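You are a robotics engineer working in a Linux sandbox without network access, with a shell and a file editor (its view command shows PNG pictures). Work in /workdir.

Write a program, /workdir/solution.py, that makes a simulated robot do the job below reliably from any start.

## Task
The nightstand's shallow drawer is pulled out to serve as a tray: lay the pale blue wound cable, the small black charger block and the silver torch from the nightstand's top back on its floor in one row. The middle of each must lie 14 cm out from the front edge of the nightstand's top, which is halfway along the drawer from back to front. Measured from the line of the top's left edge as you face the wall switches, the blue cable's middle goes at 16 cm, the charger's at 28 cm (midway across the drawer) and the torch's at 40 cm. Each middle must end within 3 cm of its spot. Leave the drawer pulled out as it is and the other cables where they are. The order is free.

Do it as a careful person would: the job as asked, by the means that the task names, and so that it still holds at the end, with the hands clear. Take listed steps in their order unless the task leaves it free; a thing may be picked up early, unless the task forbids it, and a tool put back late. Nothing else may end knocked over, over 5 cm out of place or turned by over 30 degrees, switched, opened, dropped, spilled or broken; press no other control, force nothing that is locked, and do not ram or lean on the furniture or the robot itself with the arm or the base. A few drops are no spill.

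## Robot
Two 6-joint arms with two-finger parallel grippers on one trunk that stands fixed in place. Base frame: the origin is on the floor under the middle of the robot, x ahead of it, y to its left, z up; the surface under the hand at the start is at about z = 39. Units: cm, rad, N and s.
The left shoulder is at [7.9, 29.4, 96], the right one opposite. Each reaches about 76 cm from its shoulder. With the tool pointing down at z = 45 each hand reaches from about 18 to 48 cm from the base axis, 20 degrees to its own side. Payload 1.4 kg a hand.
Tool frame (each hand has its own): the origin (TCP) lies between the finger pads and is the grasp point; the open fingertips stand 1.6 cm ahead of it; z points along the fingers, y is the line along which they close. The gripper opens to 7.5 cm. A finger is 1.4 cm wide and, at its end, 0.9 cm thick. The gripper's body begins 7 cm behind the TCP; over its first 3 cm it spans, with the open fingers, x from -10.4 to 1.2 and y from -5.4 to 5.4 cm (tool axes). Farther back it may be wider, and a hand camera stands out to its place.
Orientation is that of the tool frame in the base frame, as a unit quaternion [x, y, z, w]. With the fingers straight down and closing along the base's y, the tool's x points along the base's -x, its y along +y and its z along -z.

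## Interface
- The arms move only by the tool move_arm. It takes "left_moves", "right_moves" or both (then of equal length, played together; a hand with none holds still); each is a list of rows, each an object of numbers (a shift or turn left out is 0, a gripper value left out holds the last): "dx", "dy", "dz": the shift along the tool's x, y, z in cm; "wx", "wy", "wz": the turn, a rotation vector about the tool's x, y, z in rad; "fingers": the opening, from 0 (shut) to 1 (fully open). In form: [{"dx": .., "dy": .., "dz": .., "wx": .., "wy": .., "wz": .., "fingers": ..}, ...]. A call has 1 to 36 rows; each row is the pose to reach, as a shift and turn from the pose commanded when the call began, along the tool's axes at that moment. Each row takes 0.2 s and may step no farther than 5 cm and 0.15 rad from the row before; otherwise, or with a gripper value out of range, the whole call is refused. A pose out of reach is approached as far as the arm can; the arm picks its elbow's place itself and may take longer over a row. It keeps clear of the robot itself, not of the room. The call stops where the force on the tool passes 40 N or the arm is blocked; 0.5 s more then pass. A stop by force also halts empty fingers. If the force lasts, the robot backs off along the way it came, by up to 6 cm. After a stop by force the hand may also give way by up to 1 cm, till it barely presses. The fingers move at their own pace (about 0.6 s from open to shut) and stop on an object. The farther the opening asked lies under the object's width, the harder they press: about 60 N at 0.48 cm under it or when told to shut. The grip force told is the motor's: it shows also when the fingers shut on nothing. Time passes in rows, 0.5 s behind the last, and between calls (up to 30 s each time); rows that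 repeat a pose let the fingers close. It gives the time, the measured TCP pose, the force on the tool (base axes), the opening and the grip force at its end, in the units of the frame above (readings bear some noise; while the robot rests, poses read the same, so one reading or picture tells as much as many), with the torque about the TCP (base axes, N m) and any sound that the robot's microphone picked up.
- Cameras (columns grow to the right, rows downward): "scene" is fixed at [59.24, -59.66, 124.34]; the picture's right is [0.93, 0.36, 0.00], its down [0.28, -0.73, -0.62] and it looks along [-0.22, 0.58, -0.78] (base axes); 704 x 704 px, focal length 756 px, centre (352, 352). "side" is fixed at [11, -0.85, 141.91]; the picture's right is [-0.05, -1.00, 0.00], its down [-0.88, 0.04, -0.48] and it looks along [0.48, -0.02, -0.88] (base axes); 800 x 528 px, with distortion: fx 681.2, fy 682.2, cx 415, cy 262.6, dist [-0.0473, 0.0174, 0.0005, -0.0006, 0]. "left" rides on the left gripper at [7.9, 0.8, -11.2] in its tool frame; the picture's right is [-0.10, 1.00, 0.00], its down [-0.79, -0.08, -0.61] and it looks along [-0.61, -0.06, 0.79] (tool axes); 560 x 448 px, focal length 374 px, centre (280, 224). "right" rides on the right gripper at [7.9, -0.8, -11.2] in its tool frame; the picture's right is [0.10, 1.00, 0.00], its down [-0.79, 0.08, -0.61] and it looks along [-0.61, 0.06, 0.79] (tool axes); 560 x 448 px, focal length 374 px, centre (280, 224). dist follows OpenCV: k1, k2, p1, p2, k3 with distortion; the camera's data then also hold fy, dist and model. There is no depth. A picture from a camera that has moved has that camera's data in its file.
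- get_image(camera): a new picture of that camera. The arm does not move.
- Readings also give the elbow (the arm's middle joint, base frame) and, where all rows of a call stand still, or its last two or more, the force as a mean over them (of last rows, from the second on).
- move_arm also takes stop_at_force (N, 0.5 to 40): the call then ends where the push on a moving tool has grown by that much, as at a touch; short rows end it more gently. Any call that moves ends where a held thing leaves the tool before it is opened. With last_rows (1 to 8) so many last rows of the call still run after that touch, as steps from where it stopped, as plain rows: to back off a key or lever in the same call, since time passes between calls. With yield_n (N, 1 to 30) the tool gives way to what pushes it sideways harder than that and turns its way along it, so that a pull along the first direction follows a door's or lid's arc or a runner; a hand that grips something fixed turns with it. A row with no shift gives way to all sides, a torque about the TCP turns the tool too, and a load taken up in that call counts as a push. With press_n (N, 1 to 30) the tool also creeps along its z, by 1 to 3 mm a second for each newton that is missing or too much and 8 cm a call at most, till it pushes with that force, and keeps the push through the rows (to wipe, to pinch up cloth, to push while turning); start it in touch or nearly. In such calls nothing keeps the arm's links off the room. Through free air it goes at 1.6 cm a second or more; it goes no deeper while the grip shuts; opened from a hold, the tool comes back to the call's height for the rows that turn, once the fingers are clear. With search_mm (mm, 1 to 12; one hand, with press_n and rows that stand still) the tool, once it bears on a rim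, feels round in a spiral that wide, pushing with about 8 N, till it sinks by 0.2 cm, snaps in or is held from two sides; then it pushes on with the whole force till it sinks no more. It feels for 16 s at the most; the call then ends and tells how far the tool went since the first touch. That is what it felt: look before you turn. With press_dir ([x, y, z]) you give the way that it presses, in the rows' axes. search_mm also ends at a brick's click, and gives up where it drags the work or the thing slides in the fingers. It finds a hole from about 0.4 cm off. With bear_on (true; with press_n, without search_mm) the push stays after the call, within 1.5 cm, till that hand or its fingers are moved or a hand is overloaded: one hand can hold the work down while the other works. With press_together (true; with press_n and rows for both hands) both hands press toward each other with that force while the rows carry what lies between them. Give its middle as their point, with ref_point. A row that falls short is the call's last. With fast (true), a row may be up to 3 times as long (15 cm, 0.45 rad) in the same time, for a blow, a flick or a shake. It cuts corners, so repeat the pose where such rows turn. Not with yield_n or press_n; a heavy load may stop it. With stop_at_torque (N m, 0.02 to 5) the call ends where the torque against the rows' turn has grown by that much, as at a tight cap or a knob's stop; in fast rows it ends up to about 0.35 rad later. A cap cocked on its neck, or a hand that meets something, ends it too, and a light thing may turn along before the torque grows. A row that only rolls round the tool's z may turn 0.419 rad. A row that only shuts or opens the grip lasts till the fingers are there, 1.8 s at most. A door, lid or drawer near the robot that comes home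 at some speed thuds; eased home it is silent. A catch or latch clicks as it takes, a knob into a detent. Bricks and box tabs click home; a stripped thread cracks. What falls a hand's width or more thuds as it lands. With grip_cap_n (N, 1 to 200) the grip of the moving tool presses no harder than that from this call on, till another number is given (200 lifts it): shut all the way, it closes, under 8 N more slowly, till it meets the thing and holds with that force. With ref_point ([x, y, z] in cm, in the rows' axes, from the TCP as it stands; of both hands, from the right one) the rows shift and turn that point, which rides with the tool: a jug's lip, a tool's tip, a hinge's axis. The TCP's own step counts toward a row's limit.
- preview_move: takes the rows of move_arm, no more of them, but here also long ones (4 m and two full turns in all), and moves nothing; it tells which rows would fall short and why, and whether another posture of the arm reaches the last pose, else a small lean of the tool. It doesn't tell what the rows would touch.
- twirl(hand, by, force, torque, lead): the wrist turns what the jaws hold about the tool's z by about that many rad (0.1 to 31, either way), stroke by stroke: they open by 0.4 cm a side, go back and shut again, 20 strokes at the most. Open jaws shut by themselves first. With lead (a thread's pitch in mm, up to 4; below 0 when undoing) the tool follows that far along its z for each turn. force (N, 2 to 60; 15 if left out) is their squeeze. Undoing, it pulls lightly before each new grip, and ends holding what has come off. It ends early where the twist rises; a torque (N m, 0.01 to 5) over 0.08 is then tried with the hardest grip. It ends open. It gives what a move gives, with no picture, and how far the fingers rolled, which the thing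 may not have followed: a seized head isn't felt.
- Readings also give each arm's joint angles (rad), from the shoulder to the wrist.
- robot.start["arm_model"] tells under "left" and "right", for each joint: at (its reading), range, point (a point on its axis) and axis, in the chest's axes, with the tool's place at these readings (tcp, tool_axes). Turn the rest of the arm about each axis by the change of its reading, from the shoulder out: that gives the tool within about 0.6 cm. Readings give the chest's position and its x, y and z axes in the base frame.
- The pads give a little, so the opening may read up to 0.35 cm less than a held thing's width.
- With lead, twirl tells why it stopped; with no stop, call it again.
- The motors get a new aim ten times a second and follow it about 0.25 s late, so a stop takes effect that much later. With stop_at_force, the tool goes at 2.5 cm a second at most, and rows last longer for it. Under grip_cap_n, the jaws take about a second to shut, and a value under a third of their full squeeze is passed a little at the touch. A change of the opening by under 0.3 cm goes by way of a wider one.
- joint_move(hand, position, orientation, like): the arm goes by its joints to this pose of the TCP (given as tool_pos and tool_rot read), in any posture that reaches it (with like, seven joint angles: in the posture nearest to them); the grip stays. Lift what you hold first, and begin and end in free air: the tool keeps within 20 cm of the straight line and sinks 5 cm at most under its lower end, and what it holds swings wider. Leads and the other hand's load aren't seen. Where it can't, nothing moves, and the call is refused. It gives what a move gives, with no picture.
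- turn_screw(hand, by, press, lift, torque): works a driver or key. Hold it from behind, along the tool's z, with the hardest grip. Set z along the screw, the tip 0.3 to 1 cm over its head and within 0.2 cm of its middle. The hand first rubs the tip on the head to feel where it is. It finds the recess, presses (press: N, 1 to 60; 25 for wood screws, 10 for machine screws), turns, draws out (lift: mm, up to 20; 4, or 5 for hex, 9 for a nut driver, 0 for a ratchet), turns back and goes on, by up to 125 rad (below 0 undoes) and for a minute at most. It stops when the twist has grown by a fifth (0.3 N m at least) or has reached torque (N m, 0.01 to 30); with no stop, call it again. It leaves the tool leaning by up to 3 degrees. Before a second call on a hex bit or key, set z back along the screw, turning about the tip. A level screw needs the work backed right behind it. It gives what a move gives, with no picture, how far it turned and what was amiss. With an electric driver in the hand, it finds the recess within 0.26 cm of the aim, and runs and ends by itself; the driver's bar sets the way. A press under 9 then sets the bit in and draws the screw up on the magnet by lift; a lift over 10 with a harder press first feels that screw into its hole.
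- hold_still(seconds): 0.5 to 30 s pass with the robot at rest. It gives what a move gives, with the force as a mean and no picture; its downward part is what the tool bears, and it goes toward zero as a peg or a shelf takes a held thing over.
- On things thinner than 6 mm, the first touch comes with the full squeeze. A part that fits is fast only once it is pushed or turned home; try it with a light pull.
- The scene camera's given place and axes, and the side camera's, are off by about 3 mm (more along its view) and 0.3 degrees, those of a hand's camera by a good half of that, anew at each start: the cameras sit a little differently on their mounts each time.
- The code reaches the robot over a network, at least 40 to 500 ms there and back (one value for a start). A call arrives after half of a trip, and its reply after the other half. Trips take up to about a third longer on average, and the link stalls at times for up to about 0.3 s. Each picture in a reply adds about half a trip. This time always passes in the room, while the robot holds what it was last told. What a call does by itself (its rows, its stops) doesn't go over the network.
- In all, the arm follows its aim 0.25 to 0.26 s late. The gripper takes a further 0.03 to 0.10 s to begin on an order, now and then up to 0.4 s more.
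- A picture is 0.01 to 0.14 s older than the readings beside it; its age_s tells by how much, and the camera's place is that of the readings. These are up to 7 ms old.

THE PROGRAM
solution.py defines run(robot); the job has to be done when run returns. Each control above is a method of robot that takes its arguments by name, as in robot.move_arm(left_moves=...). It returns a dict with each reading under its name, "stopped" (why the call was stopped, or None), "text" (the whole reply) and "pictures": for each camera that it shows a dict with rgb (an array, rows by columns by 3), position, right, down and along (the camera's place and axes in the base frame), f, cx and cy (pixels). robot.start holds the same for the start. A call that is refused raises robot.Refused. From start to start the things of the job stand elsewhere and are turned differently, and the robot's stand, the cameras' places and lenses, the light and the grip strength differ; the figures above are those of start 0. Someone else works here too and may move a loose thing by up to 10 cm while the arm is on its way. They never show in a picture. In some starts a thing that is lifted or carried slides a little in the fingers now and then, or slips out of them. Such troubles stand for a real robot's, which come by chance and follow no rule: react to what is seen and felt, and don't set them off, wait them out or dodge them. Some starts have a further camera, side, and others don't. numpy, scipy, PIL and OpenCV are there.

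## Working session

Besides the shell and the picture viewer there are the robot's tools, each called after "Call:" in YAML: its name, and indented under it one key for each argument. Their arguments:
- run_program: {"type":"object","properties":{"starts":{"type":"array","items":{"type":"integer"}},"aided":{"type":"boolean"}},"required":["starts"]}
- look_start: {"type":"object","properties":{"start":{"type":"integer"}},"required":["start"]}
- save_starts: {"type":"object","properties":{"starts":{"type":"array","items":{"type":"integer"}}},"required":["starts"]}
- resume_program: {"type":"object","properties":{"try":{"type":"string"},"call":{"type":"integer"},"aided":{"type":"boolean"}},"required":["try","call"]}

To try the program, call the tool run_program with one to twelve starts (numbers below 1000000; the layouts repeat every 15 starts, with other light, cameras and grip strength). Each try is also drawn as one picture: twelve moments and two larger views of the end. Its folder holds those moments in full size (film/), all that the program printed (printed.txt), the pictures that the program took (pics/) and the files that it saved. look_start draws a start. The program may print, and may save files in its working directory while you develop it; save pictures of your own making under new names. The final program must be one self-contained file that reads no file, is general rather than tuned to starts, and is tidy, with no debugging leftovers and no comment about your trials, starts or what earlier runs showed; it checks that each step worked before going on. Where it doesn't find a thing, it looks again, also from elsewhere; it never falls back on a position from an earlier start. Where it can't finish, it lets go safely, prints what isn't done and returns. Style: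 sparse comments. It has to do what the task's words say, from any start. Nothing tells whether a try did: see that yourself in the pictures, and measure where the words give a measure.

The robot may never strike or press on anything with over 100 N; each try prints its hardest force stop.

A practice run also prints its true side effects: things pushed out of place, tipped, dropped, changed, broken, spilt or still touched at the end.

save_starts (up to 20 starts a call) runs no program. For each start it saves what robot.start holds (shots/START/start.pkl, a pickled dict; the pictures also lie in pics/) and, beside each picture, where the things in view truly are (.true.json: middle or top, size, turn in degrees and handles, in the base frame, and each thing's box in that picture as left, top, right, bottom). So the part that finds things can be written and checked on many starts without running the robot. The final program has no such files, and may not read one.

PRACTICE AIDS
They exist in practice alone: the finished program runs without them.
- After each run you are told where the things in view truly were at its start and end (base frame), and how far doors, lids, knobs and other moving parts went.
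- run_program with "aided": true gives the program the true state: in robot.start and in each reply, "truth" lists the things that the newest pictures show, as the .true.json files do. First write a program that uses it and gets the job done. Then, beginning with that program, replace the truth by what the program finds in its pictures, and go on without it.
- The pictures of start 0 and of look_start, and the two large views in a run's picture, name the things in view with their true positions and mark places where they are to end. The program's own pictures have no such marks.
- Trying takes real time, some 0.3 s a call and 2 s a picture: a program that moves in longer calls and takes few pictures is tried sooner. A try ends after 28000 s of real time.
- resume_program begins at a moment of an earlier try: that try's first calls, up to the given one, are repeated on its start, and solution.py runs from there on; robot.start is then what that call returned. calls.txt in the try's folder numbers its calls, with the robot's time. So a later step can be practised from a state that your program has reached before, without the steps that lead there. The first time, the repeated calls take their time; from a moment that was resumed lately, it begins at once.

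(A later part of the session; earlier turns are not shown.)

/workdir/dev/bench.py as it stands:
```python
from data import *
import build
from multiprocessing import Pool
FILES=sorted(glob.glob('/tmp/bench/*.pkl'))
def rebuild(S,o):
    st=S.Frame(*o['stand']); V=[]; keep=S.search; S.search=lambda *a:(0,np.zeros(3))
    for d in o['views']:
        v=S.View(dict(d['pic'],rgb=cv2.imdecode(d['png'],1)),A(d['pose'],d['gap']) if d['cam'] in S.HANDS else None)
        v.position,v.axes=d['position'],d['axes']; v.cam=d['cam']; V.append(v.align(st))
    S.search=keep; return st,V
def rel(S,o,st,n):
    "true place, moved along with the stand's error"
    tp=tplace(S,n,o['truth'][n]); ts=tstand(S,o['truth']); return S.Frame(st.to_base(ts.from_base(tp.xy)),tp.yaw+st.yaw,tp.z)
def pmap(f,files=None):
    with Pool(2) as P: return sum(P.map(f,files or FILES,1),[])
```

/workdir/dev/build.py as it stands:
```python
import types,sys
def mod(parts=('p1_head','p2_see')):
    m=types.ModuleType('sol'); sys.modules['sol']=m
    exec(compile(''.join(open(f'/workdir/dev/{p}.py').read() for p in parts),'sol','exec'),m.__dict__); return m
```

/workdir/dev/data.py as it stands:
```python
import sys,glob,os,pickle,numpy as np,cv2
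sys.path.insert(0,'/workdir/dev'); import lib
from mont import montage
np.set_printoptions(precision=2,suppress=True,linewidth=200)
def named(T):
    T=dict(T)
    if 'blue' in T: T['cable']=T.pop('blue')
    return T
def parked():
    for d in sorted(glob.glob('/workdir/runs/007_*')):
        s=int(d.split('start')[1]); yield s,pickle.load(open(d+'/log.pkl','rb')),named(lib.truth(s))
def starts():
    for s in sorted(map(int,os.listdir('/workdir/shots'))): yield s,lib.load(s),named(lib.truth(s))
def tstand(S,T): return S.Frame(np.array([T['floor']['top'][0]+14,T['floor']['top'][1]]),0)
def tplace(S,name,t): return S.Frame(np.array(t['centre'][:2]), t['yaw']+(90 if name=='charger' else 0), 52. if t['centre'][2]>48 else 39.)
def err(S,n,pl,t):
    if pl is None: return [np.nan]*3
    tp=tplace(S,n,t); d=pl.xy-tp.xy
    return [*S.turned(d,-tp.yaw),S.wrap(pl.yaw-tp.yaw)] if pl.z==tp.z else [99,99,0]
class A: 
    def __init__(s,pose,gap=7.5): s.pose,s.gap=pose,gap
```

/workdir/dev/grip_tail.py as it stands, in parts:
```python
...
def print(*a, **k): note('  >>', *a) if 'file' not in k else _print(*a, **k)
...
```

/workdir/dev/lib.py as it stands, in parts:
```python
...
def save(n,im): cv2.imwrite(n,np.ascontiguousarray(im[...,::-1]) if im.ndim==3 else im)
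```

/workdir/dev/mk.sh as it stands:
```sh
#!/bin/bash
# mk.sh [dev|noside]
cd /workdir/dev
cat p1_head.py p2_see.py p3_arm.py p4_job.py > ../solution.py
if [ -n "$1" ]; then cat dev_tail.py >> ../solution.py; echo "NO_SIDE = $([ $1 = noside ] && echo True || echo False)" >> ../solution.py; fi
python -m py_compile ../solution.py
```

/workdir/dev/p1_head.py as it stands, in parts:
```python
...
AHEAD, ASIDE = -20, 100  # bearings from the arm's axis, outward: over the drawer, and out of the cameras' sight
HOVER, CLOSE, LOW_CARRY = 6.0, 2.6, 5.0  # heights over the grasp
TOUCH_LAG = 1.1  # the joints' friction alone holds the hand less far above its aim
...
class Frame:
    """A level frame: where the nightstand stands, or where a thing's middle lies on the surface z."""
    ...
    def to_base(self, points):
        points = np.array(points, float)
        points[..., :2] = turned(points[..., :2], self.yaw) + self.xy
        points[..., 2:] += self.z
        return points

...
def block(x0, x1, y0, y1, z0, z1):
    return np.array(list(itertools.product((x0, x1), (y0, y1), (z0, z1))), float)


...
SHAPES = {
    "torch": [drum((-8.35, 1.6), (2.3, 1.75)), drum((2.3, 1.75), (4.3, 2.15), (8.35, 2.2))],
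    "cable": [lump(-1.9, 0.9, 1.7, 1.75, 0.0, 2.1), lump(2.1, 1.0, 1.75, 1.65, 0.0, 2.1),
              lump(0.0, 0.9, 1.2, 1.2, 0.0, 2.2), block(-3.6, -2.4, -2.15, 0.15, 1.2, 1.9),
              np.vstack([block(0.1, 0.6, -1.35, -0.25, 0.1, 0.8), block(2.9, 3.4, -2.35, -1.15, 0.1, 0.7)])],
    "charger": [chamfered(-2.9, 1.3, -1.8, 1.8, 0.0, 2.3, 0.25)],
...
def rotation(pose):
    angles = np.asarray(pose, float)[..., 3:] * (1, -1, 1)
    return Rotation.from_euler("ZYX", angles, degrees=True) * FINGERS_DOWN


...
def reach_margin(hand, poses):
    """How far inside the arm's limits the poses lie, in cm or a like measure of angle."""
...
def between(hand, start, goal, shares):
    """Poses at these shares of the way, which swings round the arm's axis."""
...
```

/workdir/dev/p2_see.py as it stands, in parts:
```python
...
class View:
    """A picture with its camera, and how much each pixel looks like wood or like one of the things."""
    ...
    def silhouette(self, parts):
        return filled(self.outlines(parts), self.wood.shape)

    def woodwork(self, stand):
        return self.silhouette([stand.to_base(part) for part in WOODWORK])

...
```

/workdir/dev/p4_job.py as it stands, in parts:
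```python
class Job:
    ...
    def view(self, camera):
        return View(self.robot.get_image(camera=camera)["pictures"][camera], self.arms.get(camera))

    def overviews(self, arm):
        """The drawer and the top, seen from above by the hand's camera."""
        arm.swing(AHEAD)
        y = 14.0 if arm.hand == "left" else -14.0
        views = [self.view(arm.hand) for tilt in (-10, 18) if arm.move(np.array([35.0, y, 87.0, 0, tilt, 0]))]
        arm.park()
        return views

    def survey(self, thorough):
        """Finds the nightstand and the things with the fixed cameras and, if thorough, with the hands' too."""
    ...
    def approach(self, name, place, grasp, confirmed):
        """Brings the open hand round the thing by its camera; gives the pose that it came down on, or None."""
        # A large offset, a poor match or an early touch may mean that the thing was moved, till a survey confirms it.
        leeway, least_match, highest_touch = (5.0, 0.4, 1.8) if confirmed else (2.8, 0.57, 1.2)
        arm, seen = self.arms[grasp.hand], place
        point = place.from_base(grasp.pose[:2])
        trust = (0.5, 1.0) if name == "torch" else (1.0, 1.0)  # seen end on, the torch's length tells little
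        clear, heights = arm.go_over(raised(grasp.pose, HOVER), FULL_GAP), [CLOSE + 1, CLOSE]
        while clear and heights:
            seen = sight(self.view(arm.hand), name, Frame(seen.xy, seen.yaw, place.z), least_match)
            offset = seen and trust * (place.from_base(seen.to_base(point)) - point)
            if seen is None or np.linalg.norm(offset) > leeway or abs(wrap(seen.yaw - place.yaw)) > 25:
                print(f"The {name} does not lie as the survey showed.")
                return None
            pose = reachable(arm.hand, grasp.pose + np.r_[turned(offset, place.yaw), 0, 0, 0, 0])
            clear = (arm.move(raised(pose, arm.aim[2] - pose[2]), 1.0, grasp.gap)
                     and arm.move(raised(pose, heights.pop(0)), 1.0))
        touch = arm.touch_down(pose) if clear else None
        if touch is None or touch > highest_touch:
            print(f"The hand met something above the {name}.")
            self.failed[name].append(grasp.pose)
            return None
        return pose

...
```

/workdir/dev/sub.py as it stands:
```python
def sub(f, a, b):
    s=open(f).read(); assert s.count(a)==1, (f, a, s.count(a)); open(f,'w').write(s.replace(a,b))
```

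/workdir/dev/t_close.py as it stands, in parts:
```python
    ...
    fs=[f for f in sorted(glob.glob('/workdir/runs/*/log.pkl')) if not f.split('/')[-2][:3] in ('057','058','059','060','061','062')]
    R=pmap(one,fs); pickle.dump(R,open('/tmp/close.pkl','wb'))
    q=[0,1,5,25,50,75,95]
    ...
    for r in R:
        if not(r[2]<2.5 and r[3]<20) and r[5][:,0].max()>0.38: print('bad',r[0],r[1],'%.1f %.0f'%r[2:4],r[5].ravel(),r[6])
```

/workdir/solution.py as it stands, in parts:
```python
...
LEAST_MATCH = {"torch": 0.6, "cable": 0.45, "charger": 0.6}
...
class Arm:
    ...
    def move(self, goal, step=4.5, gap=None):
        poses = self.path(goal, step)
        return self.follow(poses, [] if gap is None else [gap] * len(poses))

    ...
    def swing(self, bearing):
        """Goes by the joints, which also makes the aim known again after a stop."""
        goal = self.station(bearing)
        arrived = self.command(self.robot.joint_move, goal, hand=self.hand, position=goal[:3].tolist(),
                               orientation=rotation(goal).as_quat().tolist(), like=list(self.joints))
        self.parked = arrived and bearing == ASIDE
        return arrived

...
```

```bash
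cd /workdir/dev; for n in cable charger; do sed "s/'torch'/'$n'/g; s#/tmp/close.pkl#/tmp/close_$n.pkl#; s/>0.38: print/>0.6: print/" t_close.py > t_close_$n.py; echo == $n; OMP_NUM_THREADS=1 python t_close_$n.py; rm t_close_$n.py; done
```

```text
== cable
52 242 match [0.61 0.63 0.67 0.69 0.73 0.74 0.77] inside [0.68 0.71 0.74 0.78 0.8  0.82 0.85] 
   lead over flipped [0.05 0.07 0.09 0.15 0.21 0.23 0.25]
     047_start61208 19 [0.61 0.68 0.51 0.65] [ 6.4 17.2] True
     034_start14 23 [0.63 0.76 0.54 0.74] [ 3.5 15.8] True
     047_start61208 18 [0.63 0.7  0.5  0.67] [ 6.4 17.2] False
     034_start14 22 [0.64 0.79 0.55 0.74] [ 3.5 15.8] False
     048_start61208 11 [0.64 0.71 0.53 0.7 ] [ 6.4 17.2] True
     052_start61208 11 [0.65 0.71 0.53 0.68] [ 6.4 17.2] True
39 54 match [0.49 0.49 0.51 0.63 0.66 0.68 0.74] inside [0.62 0.63 0.65 0.7  0.73 0.76 0.8 ] 
   lead over flipped [-0.03 -0.03 -0.01  0.13  0.19  0.21  0.23]
     048_start61204 21 [0.49 0.63 0.48 0.61] [-19.1  15. ] False
     048_start61204 18 [0.49 0.63 0.48 0.6 ] [-19.1  15. ] False
     050_start61201 52 [0.51 0.76 0.54 0.79] [-3.9  5.9] False
     050_start61201 67 [0.52 0.76 0.54 0.79] [-3.9  5.9] False
     050_start61201 44 [0.52 0.76 0.55 0.79] [-4.3  3.8] False
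     050_start61201 96 [0.54 0.73 0.54 0.78] [-7.5  9.1] False
bad 048_start61201 35 2.6 3 [0.64 0.74 0.45 0.64] [-9.1  7.8]
== charger
52 213 match [0.45 0.82 0.86 0.94 0.98 0.99 1.01] inside [0.77 0.82 0.86 0.89 0.91 0.93 0.95] 
   lead over flipped [-0.25 -0.02  0.    0.04  0.05  0.06  0.08]
     065_start130064 10 [0.45 0.77 0.45 0.79] [4.7 6.9] False
     016_start59 19 [0.59 0.87 0.85 0.89] [4.7 6.9] True
     052_start61213 15 [0.81 0.79 0.78 0.79] [4.7 7. ] True
     065_start130109 10 [0.84 0.88 0.8  0.89] [4.7 7. ] False
     065_start130004 14 [0.84 0.89 0.84 0.89] [4.7 6.9] False
     047_start50023 13 [0.85 0.81 0.83 0.83] [4.7 7. ] True
39 37 match [0.63 0.64 0.69 0.75 0.82 0.9  0.97] inside [0.54 0.55 0.6  0.67 0.74 0.84 0.91] 
   lead over flipped [-0.01 -0.01 -0.    0.03  0.06  0.09  0.12]
     050_start61207 26 [0.63 0.54 0.54 0.51] [-3.2  3.1] True
     048_start61200 23 [0.65 0.55 0.56 0.57] [-3.5  3.4] True
     050_start61206 37 [0.69 0.61 0.66 0.65] [-5.5  2.8] False
     052_start61213 18 [0.7  0.72 0.69 0.66] [-13.1   0.6] False
     050_start61204 31 [0.71 0.66 0.67 0.64] [-3.8  2.9] True
     050_start61206 38 [0.72 0.68 0.62 0.69] [-5.5  2.8] True
bad 047_start61208 30 0.2 180 [0.85 0.79 0.86 0.82] [5.5 6.8]
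bad 047_start61208 31 0.1 177 [0.89 0.82 0.86 0.82] [5.5 6.8]
bad 048_start61208 18 0.3 175 [0.83 0.75 0.76 0.78] [-12.8  18.3]
bad 048_start61208 19 0.1 178 [0.83 0.77 0.75 0.78] [-12.8  18.3]
bad 049_start61200 21 1.4 168 [0.9  0.89 0.91 0.85] [-8.3  1.2]
bad 049_start61200 24 1.1 177 [0.9  0.89 0.93 0.89] [-12.8  -1.8]
bad 049_start61200 25 2.0 179 [0.93 0.91 0.94 0.9 ] [-12.8  -1.8]
bad 050_start61204 18 1.4 171 [0.68 0.71 0.85 0.76] [-3.8  2.9]
bad 050_start61204 19 1.1 177 [0.66 0.73 0.77 0.7 ] [-3.8  2.9]
bad 050_start61204 22 1.4 177 [0.64 0.64 0.81 0.72] [-3.8  2.9]
bad 050_start61204 23 1.2 176 [0.61 0.64 0.53 0.67] [-3.8  2.9]
bad 050_start61206 22 2.9 4 [0.76 0.77 0.74 0.76] [-5.5  2.8]
bad 050_start61209 43 1.8 174 [0.62 0.75 0.85 0.76] [-4.3  3.9]
bad 050_start61209 44 0.7 173 [0.58 0.74 0.82 0.75] [-4.3  3.9]
```

```bash
cd /workdir/dev; cat > t_pose.py <<'E'
from bench import *
S=build.mod()
def virt(hand,pose):
    s=1 if hand=='left' else -1; R=S.rotation(pose); ax=R.apply(np.array([[-.1*s,1,0],[-.79,-.08*s,-.61],[-.61,-.06*s,.79]]))
    rgb=np.zeros((448,560,3),np.uint8); rgb[:200]=(120,40,20); rgb[200:]=90
    return S.View(dict(rgb=rgb,position=pose[:3]+R.apply([7.9,.8*s,-11.2]),right=ax[0],down=ax[1],along=ax[2],f=374.,cx=280,cy=224),A(pose))
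rows=[]
for pose in ([33,-38,87,35,18,0],[35,-40,87,25,24,0]):
    pose=np.array(pose,float); print(S.reach_margin('right',pose[None]),S.reach_margin('right',S.between('right',np.array([35,-14,87,0,18,0.]),pose,np.linspace(0,1,8))).min()); ims=[]
    for st in (S.Frame(np.array([47,-5.]),0),S.Frame(np.array([52,5.]),0),S.Frame(np.array([57,0.]),0)):
        v=virt('right',pose); im=np.full((448,560,3),170,np.uint8); im[v.woodwork(st)>0]=(140,60,30); im[v.silhouette([st.to_base(S.block(*S.TOP,52,52))])>0]=(170,80,40)
        for n,xy in (('torch',(13,-27)),('torch',(27,-18)),('charger',(4.7,7)),('cable',(5,17)),('torch',(-14,-12))):
            p=S.Frame(st.to_base(xy),0,52. if xy[0]>0 else 39.); im[v.silhouette([p.to_base(q) for q in S.SHAPES[n]])>0]=255
        im[v.free<.5]=60; ims.append(cv2.resize(im,(400,320)))
    rows.append(np.hstack(ims))
lib.save('/tmp/pose.png',np.vstack(rows))
E
python t_pose.py
```

```text
[8.4] 8.398322116295057
[8.56] 8.559397112840525
```

View /tmp/pose.png

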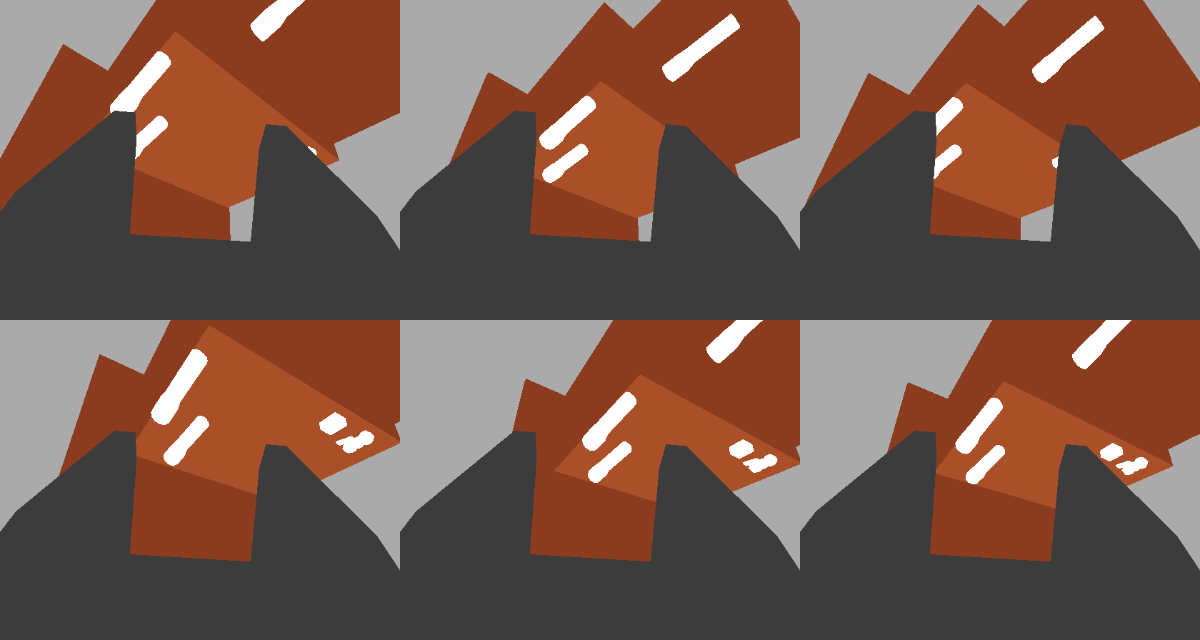

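```bash
cd /workdir/dev; python - <<'E'
from sub import sub
sub('p4_job.py','''        """The drawer and the top, seen from above by the hand's camera."""
        arm.swing(AHEAD)
        y = 14.0 if arm.hand == "left" else -14.0
        views = [self.view(arm.hand) for tilt in (-10, 18) if arm.move(np.array([35.0, y, 87.0, 0, tilt, 0]))]
''','''        """The drawer, the top and its side edge, seen from above by the hand's camera."""
        arm.swing(AHEAD)
        side = 1 if arm.hand == "left" else -1
        poses = [np.array([35.0, side * y, 87.0, side * heading, tilt, 0]) for y, heading, tilt in OVERVIEWS]
        views = [self.view(arm.hand) for pose in poses if arm.move(pose)]
''')
sub('p1_head.py','''HOVER, CLOSE, LOW_CARRY''','''OVERVIEWS = ((40, -25, 24), (14, 0, 18), (14, 0, -10))  # y, heading and tilt of the left hand
HOVER, CLOSE, LOW_CARRY''')
sub('p4_job.py','''(5.0, 0.4, 1.8) if confirmed''','''(5.0, LEAST_MATCH[name] - 0.05, 1.8) if confirmed''')
E
./mk.sh noside; cat >> ../solution.py <<'E'
def _run(robot):
    job = Job(robot); job.survey(True)
E
python -m py_compile ../solution.py
```

```text
(no output)
```

Call:
run_program:
  starts: [135006,2016,90006,61210,50020,731005,90003,1008,61211,2012]
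  aided: true

```text
start 135006: the program ran to its end; ended at 35 s after 23 calls; force stops 0; side effects: none; picture: runs/067_start135006/film.png
truly, at the start (base frame, cm): charger middle [56.7, 2.0, 53.1], turned -90.0 degrees; nightstand drawer top [38.0, -5.0, 39.0], turned -90.0 degrees; torch middle [67.4, -30.6, 54.2], turned 0.0 degrees; wound cable middle [58.7, 12.4, 52.9], turned 166.0 degrees; wound cable middle [60.4, -12.1, 53.4], turned -139.0 degrees; small plug middle [61.8, -4.7, 52.3], turned 123.0 degrees; wound cable middle [46.8, -22.9, 40.1], turned -90.0 degrees; nightstand drawer middle [40.0, -5.0, 41.9], slid to 30.0 (shut 0.0, open 30.0); wide plug middle [73.3, -18.2, 52.4], turned -171.0 degrees; telephone line middle [66.9, -52.9, 54.4]; nightstand drawer ring middle [20.8, -5.0, 43.5], turned to 0.0 degrees (shut 0.0, open 100.0)
truly, at the end (base frame, cm): charger middle [56.7, 2.0, 53.1], turned -90.0 degrees; nightstand drawer top [38.0, -5.0, 39.0], turned -90.0 degrees; torch middle [67.4, -30.6, 54.2], turned 0.0 degrees; wound cable middle [58.7, 12.4, 52.9], turned 166.0 degrees; handset cord middle [12.2, -68.3, 55.9]; hash key middle [32.3, -72.8, 58.5], slid to -0.0 (shut 0.0, open 0.2); handset middle [36.4, -62.7, 60.6], turned -90.0 degrees
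truly, parts that move: nightstand drawer slides from 0 (shut) to 300 (open) mm: 300 at the start, 300 to 300 on the way, 300 at the end; nightstand drawer ring turns from 0 (shut) to 100 (open) degrees: 0 at the start, 0 to 0 on the way, 0 at the end; hash key slides from 0 (shut) to 2 (open) mm: -0 at the start, -0 to -0 on the way, -0 at the end

start 2016: the program ran to its end; ended at 45 s after 23 calls; force stops 0; side effects: none; picture: runs/067_start2016/film.png
truly, at the start (base frame, cm): charger middle [56.7, 2.0, 53.1], turned -90.0 degrees; nightstand drawer top [38.0, -4.9, 39.0], turned -90.0 degrees; torch middle [67.4, -30.6, 54.2], turned 0.0 degrees; wound cable middle [58.7, 12.4, 52.9], turned 166.0 degrees; wound cable middle [60.4, -12.1, 53.4], turned -139.0 degrees; small plug middle [61.8, -4.6, 52.3], turned 123.0 degrees; wound cable middle [46.8, -22.9, 40.1], turned -90.0 degrees; wide plug middle [73.3, -18.2, 52.4], turned -171.0 degrees; nightstand drawer middle [40.0, -4.9, 41.9], slid to 30.0 (shut 0.0, open 30.0); telephone line middle [66.9, -52.9, 54.4]; handset middle [36.4, -62.7, 60.6], turned -90.0 degrees
truly, at the end (base frame, cm): charger middle [56.7, 2.0, 53.1], turned -90.0 degrees; nightstand drawer top [38.0, -4.9, 39.0], turned -90.0 degrees; torch middle [67.4, -30.6, 54.2], turned 0.0 degrees; wound cable middle [58.7, 12.4, 52.9], turned 166.0 degrees; handset cord middle [12.2, -68.3, 55.9]; hash key middle [32.3, -72.8, 58.5], slid to -0.0 (shut 0.0, open 0.2); handset middle [36.4, -62.7, 60.6], turned -90.0 degrees; nine key middle [34.7, -72.8, 58.5], slid to -0.0 (shut 0.0, open 0.2)
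truly, parts that move: nightstand drawer slides from 0 (shut) to 300 (open) mm: 300 at the start, 300 to 300 on the way, 300 at the end; hash key slides from 0 (shut) to 2 (open) mm: -0 at the start, -0 to -0 on the way, -0 at the end; nine key slides from 0 (shut) to 2 (open) mm: -0 at the start, -0 to -0 on the way, -0 at the end; six key slides from 0 (shut) to 2 (open) mm: -0 at the start, -0 to -0 on the way, -0 at the end; three key slides from 0 (shut) to 2 (open) mm: -0 at the start, -0 to -0 on the way, -0 at the end

start 90006: the program ran to its end; ended at 45 s after 23 calls; force stops 0; side effects: none; picture: runs/067_start90006/film.png
truly, at the start (base frame, cm): charger middle [56.7, 2.0, 53.1], turned -90.0 degrees; nightstand drawer top [38.0, -5.0, 39.0], turned -90.0 degrees; torch middle [67.4, -30.6, 54.2], turned 0.0 degrees; wound cable middle [58.7, 12.4, 52.9], turned 166.0 degrees; wound cable middle [60.4, -12.1, 53.4], turned -139.0 degrees; small plug middle [61.8, -4.7, 52.3], turned 123.0 degrees; wound cable middle [46.8, -22.9, 40.1], turned -90.0 degrees; nightstand drawer middle [40.0, -5.0, 41.9], slid to 30.0 (shut 0.0, open 30.0); wide plug middle [73.3, -18.2, 52.4], turned -171.0 degrees
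truly, at the end (base frame, cm): charger middle [56.7, 2.0, 53.1], turned -90.0 degrees; nightstand drawer top [38.0, -5.0, 39.0], turned -90.0 degrees; torch middle [67.4, -30.6, 54.2], turned 0.0 degrees; wound cable middle [58.7, 12.4, 52.9], turned 166.0 degrees; handset cord middle [12.2, -68.3, 55.9]; star key middle [32.3, -68.4, 58.5], slid to -0.0 (shut 0.0, open 0.2); zero key middle [32.3, -70.6, 58.5], slid to -0.0 (shut 0.0, open 0.2); hash key middle [32.3, -72.8, 58.5], slid to -0.0 (shut 0.0, open 0.2); handset middle [36.4, -62.7, 60.6], turned -90.0 degrees; seven key middle [34.7, -68.4, 58.5], slid to -0.0 (shut 0.0, open 0.2); eight key middle [34.7, -70.6, 58.5], slid to -0.0 (shut 0.0, open 0.2); nine key middle [34.7, -72.8, 58.5], slid to -0.0 (shut 0.0, open 0.2)
truly, parts that move: nightstand drawer slides from 0 (shut) to 300 (open) mm: 300 at the start, 300 to 300 on the way, 300 at the end; star key slides from 0 (shut) to 2 (open) mm: -0 at the start, -0 to -0 on the way, -0 at the end; zero key slides from 0 (shut) to 2 (open) mm: -0 at the start, -0 to -0 on the way, -0 at the end; hash key slides from 0 (shut) to 2 (open) mm: -0 at the start, -0 to -0 on the way, -0 at the end; seven key slides from 0 (shut) to 2 (open) mm: -0 at the start, -0 to -0 on the way, -0 at the end; eight key slides from 0 (shut) to 2 (open) mm: -0 at the start, -0 to -0 on the way, -0 at the end; nine key slides from 0 (shut) to 2 (open) mm: -0 at the start, -0 to -0 on the way, -0 at the end; four key slides from 0 (shut) to 2 (open) mm: -0 at the start, -0 to -0 on the way, -0 at the end

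start 61210: the program ran to its end; ended at 41 s after 23 calls; force stops 0; side effects: none; picture: runs/067_start61210/film.png
truly, at the start (base frame, cm): charger middle [56.7, 7.0, 53.1], turned -90.0 degrees; nightstand drawer top [38.0, 0.1, 39.0], turned -90.0 degrees; torch middle [69.7, -26.1, 54.2], turned 0.0 degrees; wound cable middle [57.4, 19.6, 52.9], turned -10.0 degrees; wound cable middle [60.4, -7.1, 53.4], turned -139.0 degrees; small plug middle [61.8, 0.4, 52.3], turned 123.0 degrees; wound cable middle [46.8, -17.9, 40.1], turned -90.0 degrees; nightstand drawer middle [40.0, 0.1, 41.9], slid to 30.0 (shut 0.0, open 30.0); wide plug middle [73.3, -13.2, 52.4], turned -171.0 degrees; handset middle [36.4, -57.7, 60.6], turned -90.0 degrees
truly, at the end (base frame, cm): charger middle [56.7, 7.0, 53.1], turned -90.0 degrees; nightstand drawer top [38.0, 0.1, 39.0], turned -90.0 degrees; torch middle [69.7, -26.1, 54.2], turned 0.0 degrees; wound cable middle [57.4, 19.6, 52.9], turned -10.0 degrees; handset cord middle [12.2, -63.3, 55.9]; star key middle [32.3, -63.4, 58.5], slid to -0.0 (shut 0.0, open 0.2); zero key middle [32.3, -65.6, 58.5], slid to -0.0 (shut 0.0, open 0.2); hash key middle [32.3, -67.8, 58.5], slid to -0.0 (shut 0.0, open 0.2); seven key middle [34.7, -63.4, 58.5], slid to -0.0 (shut 0.0, open 0.2); eight key middle [34.7, -65.6, 58.5], slid to -0.0 (shut 0.0, open 0.2); nine key middle [34.7, -67.8, 58.5], slid to -0.0 (shut 0.0, open 0.2); handset middle [36.4, -57.7, 60.6], turned -90.0 degrees; four key middle [37.1, -63.4, 58.5], slid to -0.0 (shut 0.0, open 0.2); five key middle [37.1, -65.6, 58.5], slid to -0.0 (shut 0.0, open 0.2)
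truly, parts that move: nightstand drawer slides from 0 (shut) to 300 (open) mm: 300 at the start, 300 to 300 on the way, 300 at the end; star key slides from 0 (shut) to 2 (open) mm: -0 at the start, -0 to -0 on the way, -0 at the end; zero key slides from 0 (shut) to 2 (open) mm: -0 at the start, -0 to -0 on the way, -0 at the end; hash key slides from 0 (shut) to 2 (open) mm: -0 at the start, -0 to -0 on the way, -0 at the end; seven key slides from 0 (shut) to 2 (open) mm: -0 at the start, -0 to -0 on the way, -0 at the end; eight key slides from 0 (shut) to 2 (open) mm: -0 at the start, -0 to -0 on the way, -0 at the end; nine key slides from 0 (shut) to 2 (open) mm: -0 at the start, -0 to -0 on the way, -0 at the end; four key slides from 0 (shut) to 2 (open) mm: -0 at the start, -0 to -0 on the way, -0 at the end

start 50020: the program ran to its end; ended at 34 s after 23 calls; force stops 0; side effects: none; picture: runs/067_start50020/film.png
truly, at the start (base frame, cm): charger middle [56.7, 7.0, 53.1], turned -90.0 degrees; nightstand drawer top [38.0, 0.0, 39.0], turned -90.0 degrees; torch middle [69.7, -26.1, 54.2], turned 0.0 degrees; wound cable middle [57.4, 19.6, 52.9], turned -10.0 degrees; wound cable middle [60.4, -7.1, 53.4], turned -139.0 degrees; small plug middle [61.8, 0.3, 52.3], turned 123.0 degrees; wound cable middle [46.8, -17.9, 40.1], turned -90.0 degrees; handset middle [36.4, -57.7, 60.6], turned -90.0 degrees; nightstand drawer middle [40.0, 0.0, 41.9], slid to 30.0 (shut 0.0, open 30.0); wide plug middle [73.3, -13.2, 52.4], turned -171.0 degrees
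truly, at the end (base frame, cm): charger middle [56.7, 7.0, 53.1], turned -90.0 degrees; nightstand drawer top [38.0, 0.0, 39.0], turned -90.0 degrees; torch middle [69.7, -26.1, 54.2], turned 0.0 degrees; wound cable middle [57.4, 19.6, 52.9], turned -10.0 degrees; handset cord middle [12.2, -63.3, 55.9]; star key middle [32.3, -63.4, 58.5], slid to -0.0 (shut 0.0, open 0.2); zero key middle [32.3, -65.6, 58.5], slid to -0.0 (shut 0.0, open 0.2); hash key middle [32.3, -67.8, 58.5], slid to -0.0 (shut 0.0, open 0.2); seven key middle [34.7, -63.4, 58.5], slid to -0.0 (shut 0.0, open 0.2); eight key middle [34.7, -65.6, 58.5], slid to -0.0 (shut 0.0, open 0.2); nine key middle [34.7, -67.8, 58.5], slid to -0.0 (shut 0.0, open 0.2); handset middle [36.4, -57.7, 60.6], turned -90.0 degrees; four key middle [37.1, -63.4, 58.5], slid to -0.0 (shut 0.0, open 0.2); five key middle [37.1, -65.6, 58.5], slid to -0.0 (shut 0.0, open 0.2)
truly, parts that move: nightstand drawer slides from 0 (shut) to 300 (open) mm: 300 at the start, 300 to 300 on the way, 300 at the end; star key slides from 0 (shut) to 2 (open) mm: -0 at the start, -0 to -0 on the way, -0 at the end; zero key slides from 0 (shut) to 2 (open) mm: -0 at the start, -0 to -0 on the way, -0 at the end; hash key slides from 0 (shut) to 2 (open) mm: -0 at the start, -0 to -0 on the way, -0 at the end; seven key slides from 0 (shut) to 2 (open) mm: -0 at the start, -0 to -0 on the way, -0 at the end; eight key slides from 0 (shut) to 2 (open) mm: -0 at the start, -0 to -0 on the way, -0 at the end; nine key slides from 0 (shut) to 2 (open) mm: -0 at the start, -0 to -0 on the way, -0 at the end; four key slides from 0 (shut) to 2 (open) mm: -0 at the start, -0 to -0 on the way, -0 at the end

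start 731005: the program ran to its end; ended at 37 s after 23 calls; force stops 0; side effects: none; picture: runs/067_start731005/film.png
truly, at the start (base frame, cm): charger middle [56.7, 7.0, 53.1], turned -90.0 degrees; nightstand drawer top [38.0, 0.0, 39.0], turned -90.0 degrees; torch middle [69.7, -26.1, 54.2], turned 0.0 degrees; wound cable middle [57.4, 19.6, 52.9], turned -10.0 degrees; wound cable middle [60.4, -7.1, 53.4], turned -139.0 degrees; small plug middle [61.8, 0.3, 52.3], turned 123.0 degrees; nightstand drawer middle [40.0, 0.0, 41.9], slid to 30.0 (shut 0.0, open 30.0); wound cable middle [46.8, -17.9, 40.1], turned -90.0 degrees; wide plug middle [73.3, -13.2, 52.4], turned -171.0 degrees; nightstand drawer ring middle [20.8, 0.0, 43.5], turned to 0.0 degrees (shut 0.0, open 100.0)
truly, at the end (base frame, cm): charger middle [56.7, 7.0, 53.1], turned -90.0 degrees; nightstand drawer top [38.0, 0.0, 39.0], turned -90.0 degrees; torch middle [69.7, -26.1, 54.2], turned 0.0 degrees; wound cable middle [57.4, 19.6, 52.9], turned -10.0 degrees; handset cord middle [12.2, -63.3, 55.9]; hash key middle [32.3, -67.8, 58.5], slid to -0.0 (shut 0.0, open 0.2); seven key middle [34.7, -63.4, 58.5], slid to -0.0 (shut 0.0, open 0.2); eight key middle [34.7, -65.6, 58.5], slid to -0.0 (shut 0.0, open 0.2); handset middle [36.4, -57.7, 60.6], turned -90.0 degrees; four key middle [37.1, -63.4, 58.5], slid to -0.0 (shut 0.0, open 0.2); five key middle [37.1, -65.6, 58.5], slid to -0.0 (shut 0.0, open 0.2); six key middle [37.1, -67.8, 58.5], slid to -0.0 (shut 0.0, open 0.2)
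truly, parts that move: nightstand drawer slides from 0 (shut) to 300 (open) mm: 300 at the start, 300 to 300 on the way, 300 at the end; nightstand drawer ring turns from 0 (shut) to 100 (open) degrees: 0 at the start, 0 to 0 on the way, 0 at the end; hash key slides from 0 (shut) to 2 (open) mm: -0 at the start, -0 to -0 on the way, -0 at the end; seven key slides from 0 (shut) to 2 (open) mm: -0 at the start, -0 to -0 on the way, -0 at the end; eight key slides from 0 (shut) to 2 (open) mm: -0 at the start, -0 to -0 on the way, -0 at the end; four key slides from 0 (shut) to 2 (open) mm: -0 at the start, -0 to -0 on the way, -0 at the end; five key slides from 0 (shut) to 2 (open) mm: -0 at the start, -0 to -0 on the way, -0 at the end; one key slides from 0 (shut) to 2 (open) mm: -0 at the start, -0 to -0 on the way, -0 at the end

start 90003: the program ran to its end; ended at 43 s after 23 calls; force stops 0; side effects: none; picture: runs/067_start90003/film.png
truly, at the start (base frame, cm): charger middle [51.7, 7.0, 53.1], turned -90.0 degrees; nightstand drawer top [33.0, 0.0, 39.0], turned -90.0 degrees; torch middle [69.7, -25.2, 54.2], turned 0.0 degrees; wound cable middle [50.9, 16.3, 52.9], turned 28.0 degrees; wound cable middle [55.4, -7.1, 53.4], turned -139.0 degrees; small plug middle [56.8, 0.4, 52.3], turned 123.0 degrees; nightstand drawer middle [35.0, 0.0, 41.9], slid to 30.0 (shut 0.0, open 30.0); wound cable middle [41.8, -17.9, 40.1], turned -90.0 degrees; wide plug middle [68.3, -13.2, 52.4], turned -171.0 degrees; nightstand drawer ring middle [15.8, 0.0, 43.5], turned to 0.0 degrees (shut 0.0, open 100.0)
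truly, at the end (base frame, cm): charger middle [51.7, 7.0, 53.1], turned -90.0 degrees; nightstand drawer top [33.0, 0.0, 39.0], turned -90.0 degrees; torch middle [69.7, -25.2, 54.2], turned 0.0 degrees; wound cable middle [50.9, 16.3, 52.9], turned 28.0 degrees; handset cord middle [7.2, -63.3, 55.9]; star key middle [27.3, -63.4, 58.5], slid to -0.0 (shut 0.0, open 0.2); zero key middle [27.3, -65.6, 58.5], slid to -0.0 (shut 0.0, open 0.2); hash key middle [27.3, -67.8, 58.5], slid to -0.0 (shut 0.0, open 0.2); seven key middle [29.7, -63.4, 58.5], slid to -0.0 (shut 0.0, open 0.2); handset middle [31.4, -57.7, 60.6], turned -90.0 degrees; eight key middle [29.7, -65.6, 58.5], slid to -0.0 (shut 0.0, open 0.2); nine key middle [29.7, -67.8, 58.5], slid to -0.0 (shut 0.0, open 0.2); four key middle [32.1, -63.4, 58.5], slid to -0.0 (shut 0.0, open 0.2); five key middle [32.1, -65.6, 58.5], slid to -0.0 (shut 0.0, open 0.2); six key middle [32.1, -67.8, 58.5], slid to -0.0 (shut 0.0, open 0.2); telephone middle [31.5, -62.5, 57.1], turned -90.0 degrees
truly, parts that move: nightstand drawer slides from 0 (shut) to 300 (open) mm: 300 at the start, 300 to 300 on the way, 300 at the end; nightstand drawer ring turns from 0 (shut) to 100 (open) degrees: 0 at the start, 0 to 0 on the way, 0 at the end; star key slides from 0 (shut) to 2 (open) mm: -0 at the start, -0 to -0 on the way, -0 at the end; zero key slides from 0 (shut) to 2 (open) mm: -0 at the start, -0 to -0 on the way, -0 at the end; hash key slides from 0 (shut) to 2 (open) mm: -0 at the start, -0 to -0 on the way, -0 at the end; seven key slides from 0 (shut) to 2 (open) mm: -0 at the start, -0 to -0 on the way, -0 at the end; eight key slides from 0 (shut) to 2 (open) mm: -0 at the start, -0 to -0 on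 the way, -0 at the end; nine key slides from 0 (shut) to 2 (open) mm: -0 at the start, -0 to -0 on the way, -0 at the end

start 1008: the program ran to its end; ended at 36 s after 23 calls; force stops 0; side effects: none; picture: runs/067_start1008/film.png
truly, at the start (base frame, cm): charger middle [51.7, 7.0, 53.1], turned -90.0 degrees; nightstand drawer top [33.0, 0.0, 39.0], turned -90.0 degrees; torch middle [69.7, -25.2, 54.2], turned 0.0 degrees; wound cable middle [50.9, 16.3, 52.9], turned 28.0 degrees; wound cable middle [55.4, -7.1, 53.4], turned -139.0 degrees; small plug middle [56.8, 0.4, 52.3], turned 123.0 degrees; wide plug middle [68.3, -13.2, 52.4], turned -171.0 degrees; wound cable middle [41.8, -17.9, 40.1], turned -90.0 degrees; telephone line middle [61.9, -47.9, 54.4]; nightstand drawer middle [35.0, 0.0, 41.9], slid to 30.0 (shut 0.0, open 30.0); handset middle [31.4, -57.7, 60.6], turned -90.0 degrees; nightstand drawer ring middle [15.8, 0.0, 43.5], turned to 0.0 degrees (shut 0.0, open 100.0)
truly, at the end (base frame, cm): charger middle [51.7, 7.0, 53.1], turned -90.0 degrees; nightstand drawer top [33.0, 0.0, 39.0], turned -90.0 degrees; torch middle [69.7, -25.2, 54.2], turned 0.0 degrees; wound cable middle [50.9, 16.3, 52.9], turned 28.0 degrees; handset cord middle [7.2, -63.3, 55.9]; star key middle [27.3, -63.4, 58.5], slid to -0.0 (shut 0.0, open 0.2); zero key middle [27.3, -65.6, 58.5], slid to -0.0 (shut 0.0, open 0.2); hash key middle [27.3, -67.8, 58.5], slid to -0.0 (shut 0.0, open 0.2); seven key middle [29.7, -63.4, 58.5], slid to -0.0 (shut 0.0, open 0.2); eight key middle [29.7, -65.6, 58.5], slid to -0.0 (shut 0.0, open 0.2); handset middle [31.4, -57.7, 60.6], turned -90.0 degrees; nine key middle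 [29.7, -67.8, 58.5], slid to -0.0 (shut 0.0, open 0.2); four key middle [32.1, -63.4, 58.5], slid to -0.0 (shut 0.0, open 0.2); five key middle [32.1, -65.6, 58.5], slid to -0.0 (shut 0.0, open 0.2); six key middle [32.1, -67.8, 58.5], slid to -0.0 (shut 0.0, open 0.2); telephone middle [31.5, -62.5, 57.1], turned -90.0 degrees
truly, parts that move: nightstand drawer slides from 0 (shut) to 300 (open) mm: 300 at the start, 300 to 300 on the way, 300 at the end; nightstand drawer ring turns from 0 (shut) to 100 (open) degrees: 0 at the start, 0 to 0 on the way, 0 at the end; star key slides from 0 (shut) to 2 (open) mm: -0 at the start, -0 to -0 on the way, -0 at the end; zero key slides from 0 (shut) to 2 (open) mm: -0 at the start, -0 to -0 on the way, -0 at the end; hash key slides from 0 (shut) to 2 (open) mm: -0 at the start, -0 to -0 on the way, -0 at the end; seven key slides from 0 (shut) to 2 (open) mm: -0 at the start, -0 to -0 on the way, -0 at the end; eight key slides from 0 (shut) to 2 (open) mm: -0 at the start, -0 to -0 on the way, -0 at the end; nine key slides from 0 (shut) to 2 (open) mm: -0 at the start, -0 to -0 on the way, -0 at the end

start 61211: the program ran to its end; ended at 43 s after 23 calls; force stops 0; side effects: none; picture: runs/067_start61211/film.png
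truly, at the start (base frame, cm): charger middle [51.7, 2.0, 53.1], turned -90.0 degrees; nightstand drawer top [33.0, -5.0, 39.0], turned -90.0 degrees; torch middle [61.7, -29.4, 54.2], turned 0.0 degrees; wound cable middle [53.2, 10.8, 52.9], turned -121.0 degrees; wound cable middle [55.4, -12.1, 53.4], turned -139.0 degrees; small plug middle [56.8, -4.6, 52.3], turned 123.0 degrees; wound cable middle [41.8, -22.9, 40.1], turned -90.0 degrees; wide plug middle [68.3, -18.2, 52.4], turned -171.0 degrees; nightstand drawer middle [35.0, -5.0, 41.9], slid to 30.0 (shut 0.0, open 30.0); telephone line middle [61.9, -52.9, 54.4]; handset middle [31.4, -62.7, 60.6], turned -90.0 degrees
truly, at the end (base frame, cm): charger middle [51.7, 2.0, 53.1], turned -90.0 degrees; nightstand drawer top [33.0, -5.0, 39.0], turned -90.0 degrees; torch middle [61.7, -29.4, 54.2], turned 0.0 degrees; wound cable middle [53.2, 10.8, 52.9], turned -121.0 degrees; handset cord middle [7.2, -68.3, 55.9]; star key middle [27.3, -68.4, 58.5], slid to -0.0 (shut 0.0, open 0.2); zero key middle [27.3, -70.6, 58.5], slid to -0.0 (shut 0.0, open 0.2); handset middle [31.4, -62.7, 60.6], turned -90.0 degrees; hash key middle [27.3, -72.8, 58.5], slid to -0.0 (shut 0.0, open 0.2); seven key middle [29.7, -68.4, 58.5], slid to -0.0 (shut 0.0, open 0.2); eight key middle [29.7, -70.6, 58.5], slid to -0.0 (shut 0.0, open 0.2); nine key middle [29.7, -72.8, 58.5], slid to -0.0 (shut 0.0, open 0.2); four key middle [32.1, -68.4, 58.5], slid to -0.0 (shut 0.0, open 0.2); five key middle [32.1, -70.6, 58.5], slid to -0.0 (shut 0.0, open 0.2); telephone middle [31.5, -67.5, 57.1], turned -90.0 degrees; six key middle [32.1, -72.8, 58.5], slid to -0.0 (shut 0.0, open 0.2)
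truly, parts that move: nightstand drawer slides from 0 (shut) to 300 (open) mm: 300 at the start, 300 to 300 on the way, 300 at the end; star key slides from 0 (shut) to 2 (open) mm: -0 at the start, -0 to -0 on the way, -0 at the end; zero key slides from 0 (shut) to 2 (open) mm: -0 at the start, -0 to -0 on the way, -0 at the end; hash key slides from 0 (shut) to 2 (open) mm: -0 at the start, -0 to -0 on the way, -0 at the end; seven key slides from 0 (shut) to 2 (open) mm: -0 at the start, -0 to -0 on the way, -0 at the end; eight key slides from 0 (shut) to 2 (open) mm: -0 at the start, -0 to -0 on the way, -0 at the end; nine key slides from 0 (shut) to 2 (open) mm: -0 at the start, -0 to -0 on the way, -0 at the end; four key slides from 0 (shut) to 2 (open) mm: -0 at the start, -0 to -0 on the way, -0 at the end

start 2012: the program ran to its end; ended at 45 s after 23 calls; force stops 0; side effects: none; picture: runs/067_start2012/film.png
truly, at the start (base frame, cm): charger middle [51.7, 12.0, 53.1], turned -90.0 degrees; nightstand drawer top [33.0, 5.0, 39.0], turned -90.0 degrees; torch middle [65.5, -19.4, 54.2], turned 0.0 degrees; wound cable middle [52.8, 21.5, 52.9], turned -135.0 degrees; wound cable middle [55.4, -2.1, 53.4], turned -139.0 degrees; small plug middle [56.8, 5.4, 52.3], turned 123.0 degrees; wound cable middle [41.8, -12.9, 40.1], turned -90.0 degrees; nightstand drawer middle [35.0, 5.0, 41.9], slid to 30.0 (shut 0.0, open 30.0); wide plug middle [68.3, -8.2, 52.4], turned -171.0 degrees; nightstand drawer ring middle [15.8, 5.0, 43.5], turned to 0.0 degrees (shut 0.0, open 100.0)
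truly, at the end (base frame, cm): charger middle [51.7, 12.0, 53.1], turned -90.0 degrees; nightstand drawer top [33.0, 5.0, 39.0], turned -90.0 degrees; torch middle [65.5, -19.4, 54.2], turned 0.0 degrees; wound cable middle [52.8, 21.5, 52.9], turned -135.0 degrees; handset cord middle [7.2, -58.3, 55.9]; zero key middle [27.3, -60.6, 58.5], slid to -0.0 (shut 0.0, open 0.2); hash key middle [27.3, -62.8, 58.5], slid to -0.0 (shut 0.0, open 0.2); star key middle [27.3, -58.4, 58.5], slid to -0.0 (shut 0.0, open 0.2); eight key middle [29.7, -60.6, 58.5], slid to -0.0 (shut 0.0, open 0.2); nine key middle [29.7, -62.8, 58.5], slid to -0.0 (shut 0.0, open 0.2); seven key middle [29.7, -58.4, 58.5], slid to -0.0 (shut 0.0, open 0.2); handset middle [31.4, -52.7, 60.6], turned -90.0 degrees; five key middle [32.1, -60.6, 58.5], slid to -0.0 (shut 0.0, open 0.2); six key middle [32.1, -62.8, 58.5], slid to -0.0 (shut 0.0, open 0.2); four key middle [32.1, -58.4, 58.5], slid to -0.0 (shut 0.0, open 0.2); telephone middle [31.5, -57.5, 57.1], turned -90.0 degrees
truly, parts that move: nightstand drawer slides from 0 (shut) to 300 (open) mm: 300 at the start, 300 to 300 on the way, 300 at the end; nightstand drawer ring turns from 0 (shut) to 100 (open) degrees: 0 at the start, 0 to 0 on the way, 0 at the end; zero key slides from 0 (shut) to 2 (open) mm: -0 at the start, -0 to -0 on the way, -0 at the end; hash key slides from 0 (shut) to 2 (open) mm: -0 at the start, -0 to -0 on the way, -0 at the end; star key slides from 0 (shut) to 2 (open) mm: -0 at the start, -0 to -0 on the way, -0 at the end; eight key slides from 0 (shut) to 2 (open) mm: -0 at the start, -0 to -0 on the way, -0 at the end; nine key slides from 0 (shut) to 2 (open) mm: -0 at the start, -0 to -0 on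 the way, -0 at the end; seven key slides from 0 (shut) to 2 (open) mm: -0 at the start, -0 to -0 on the way, -0 at the end
```

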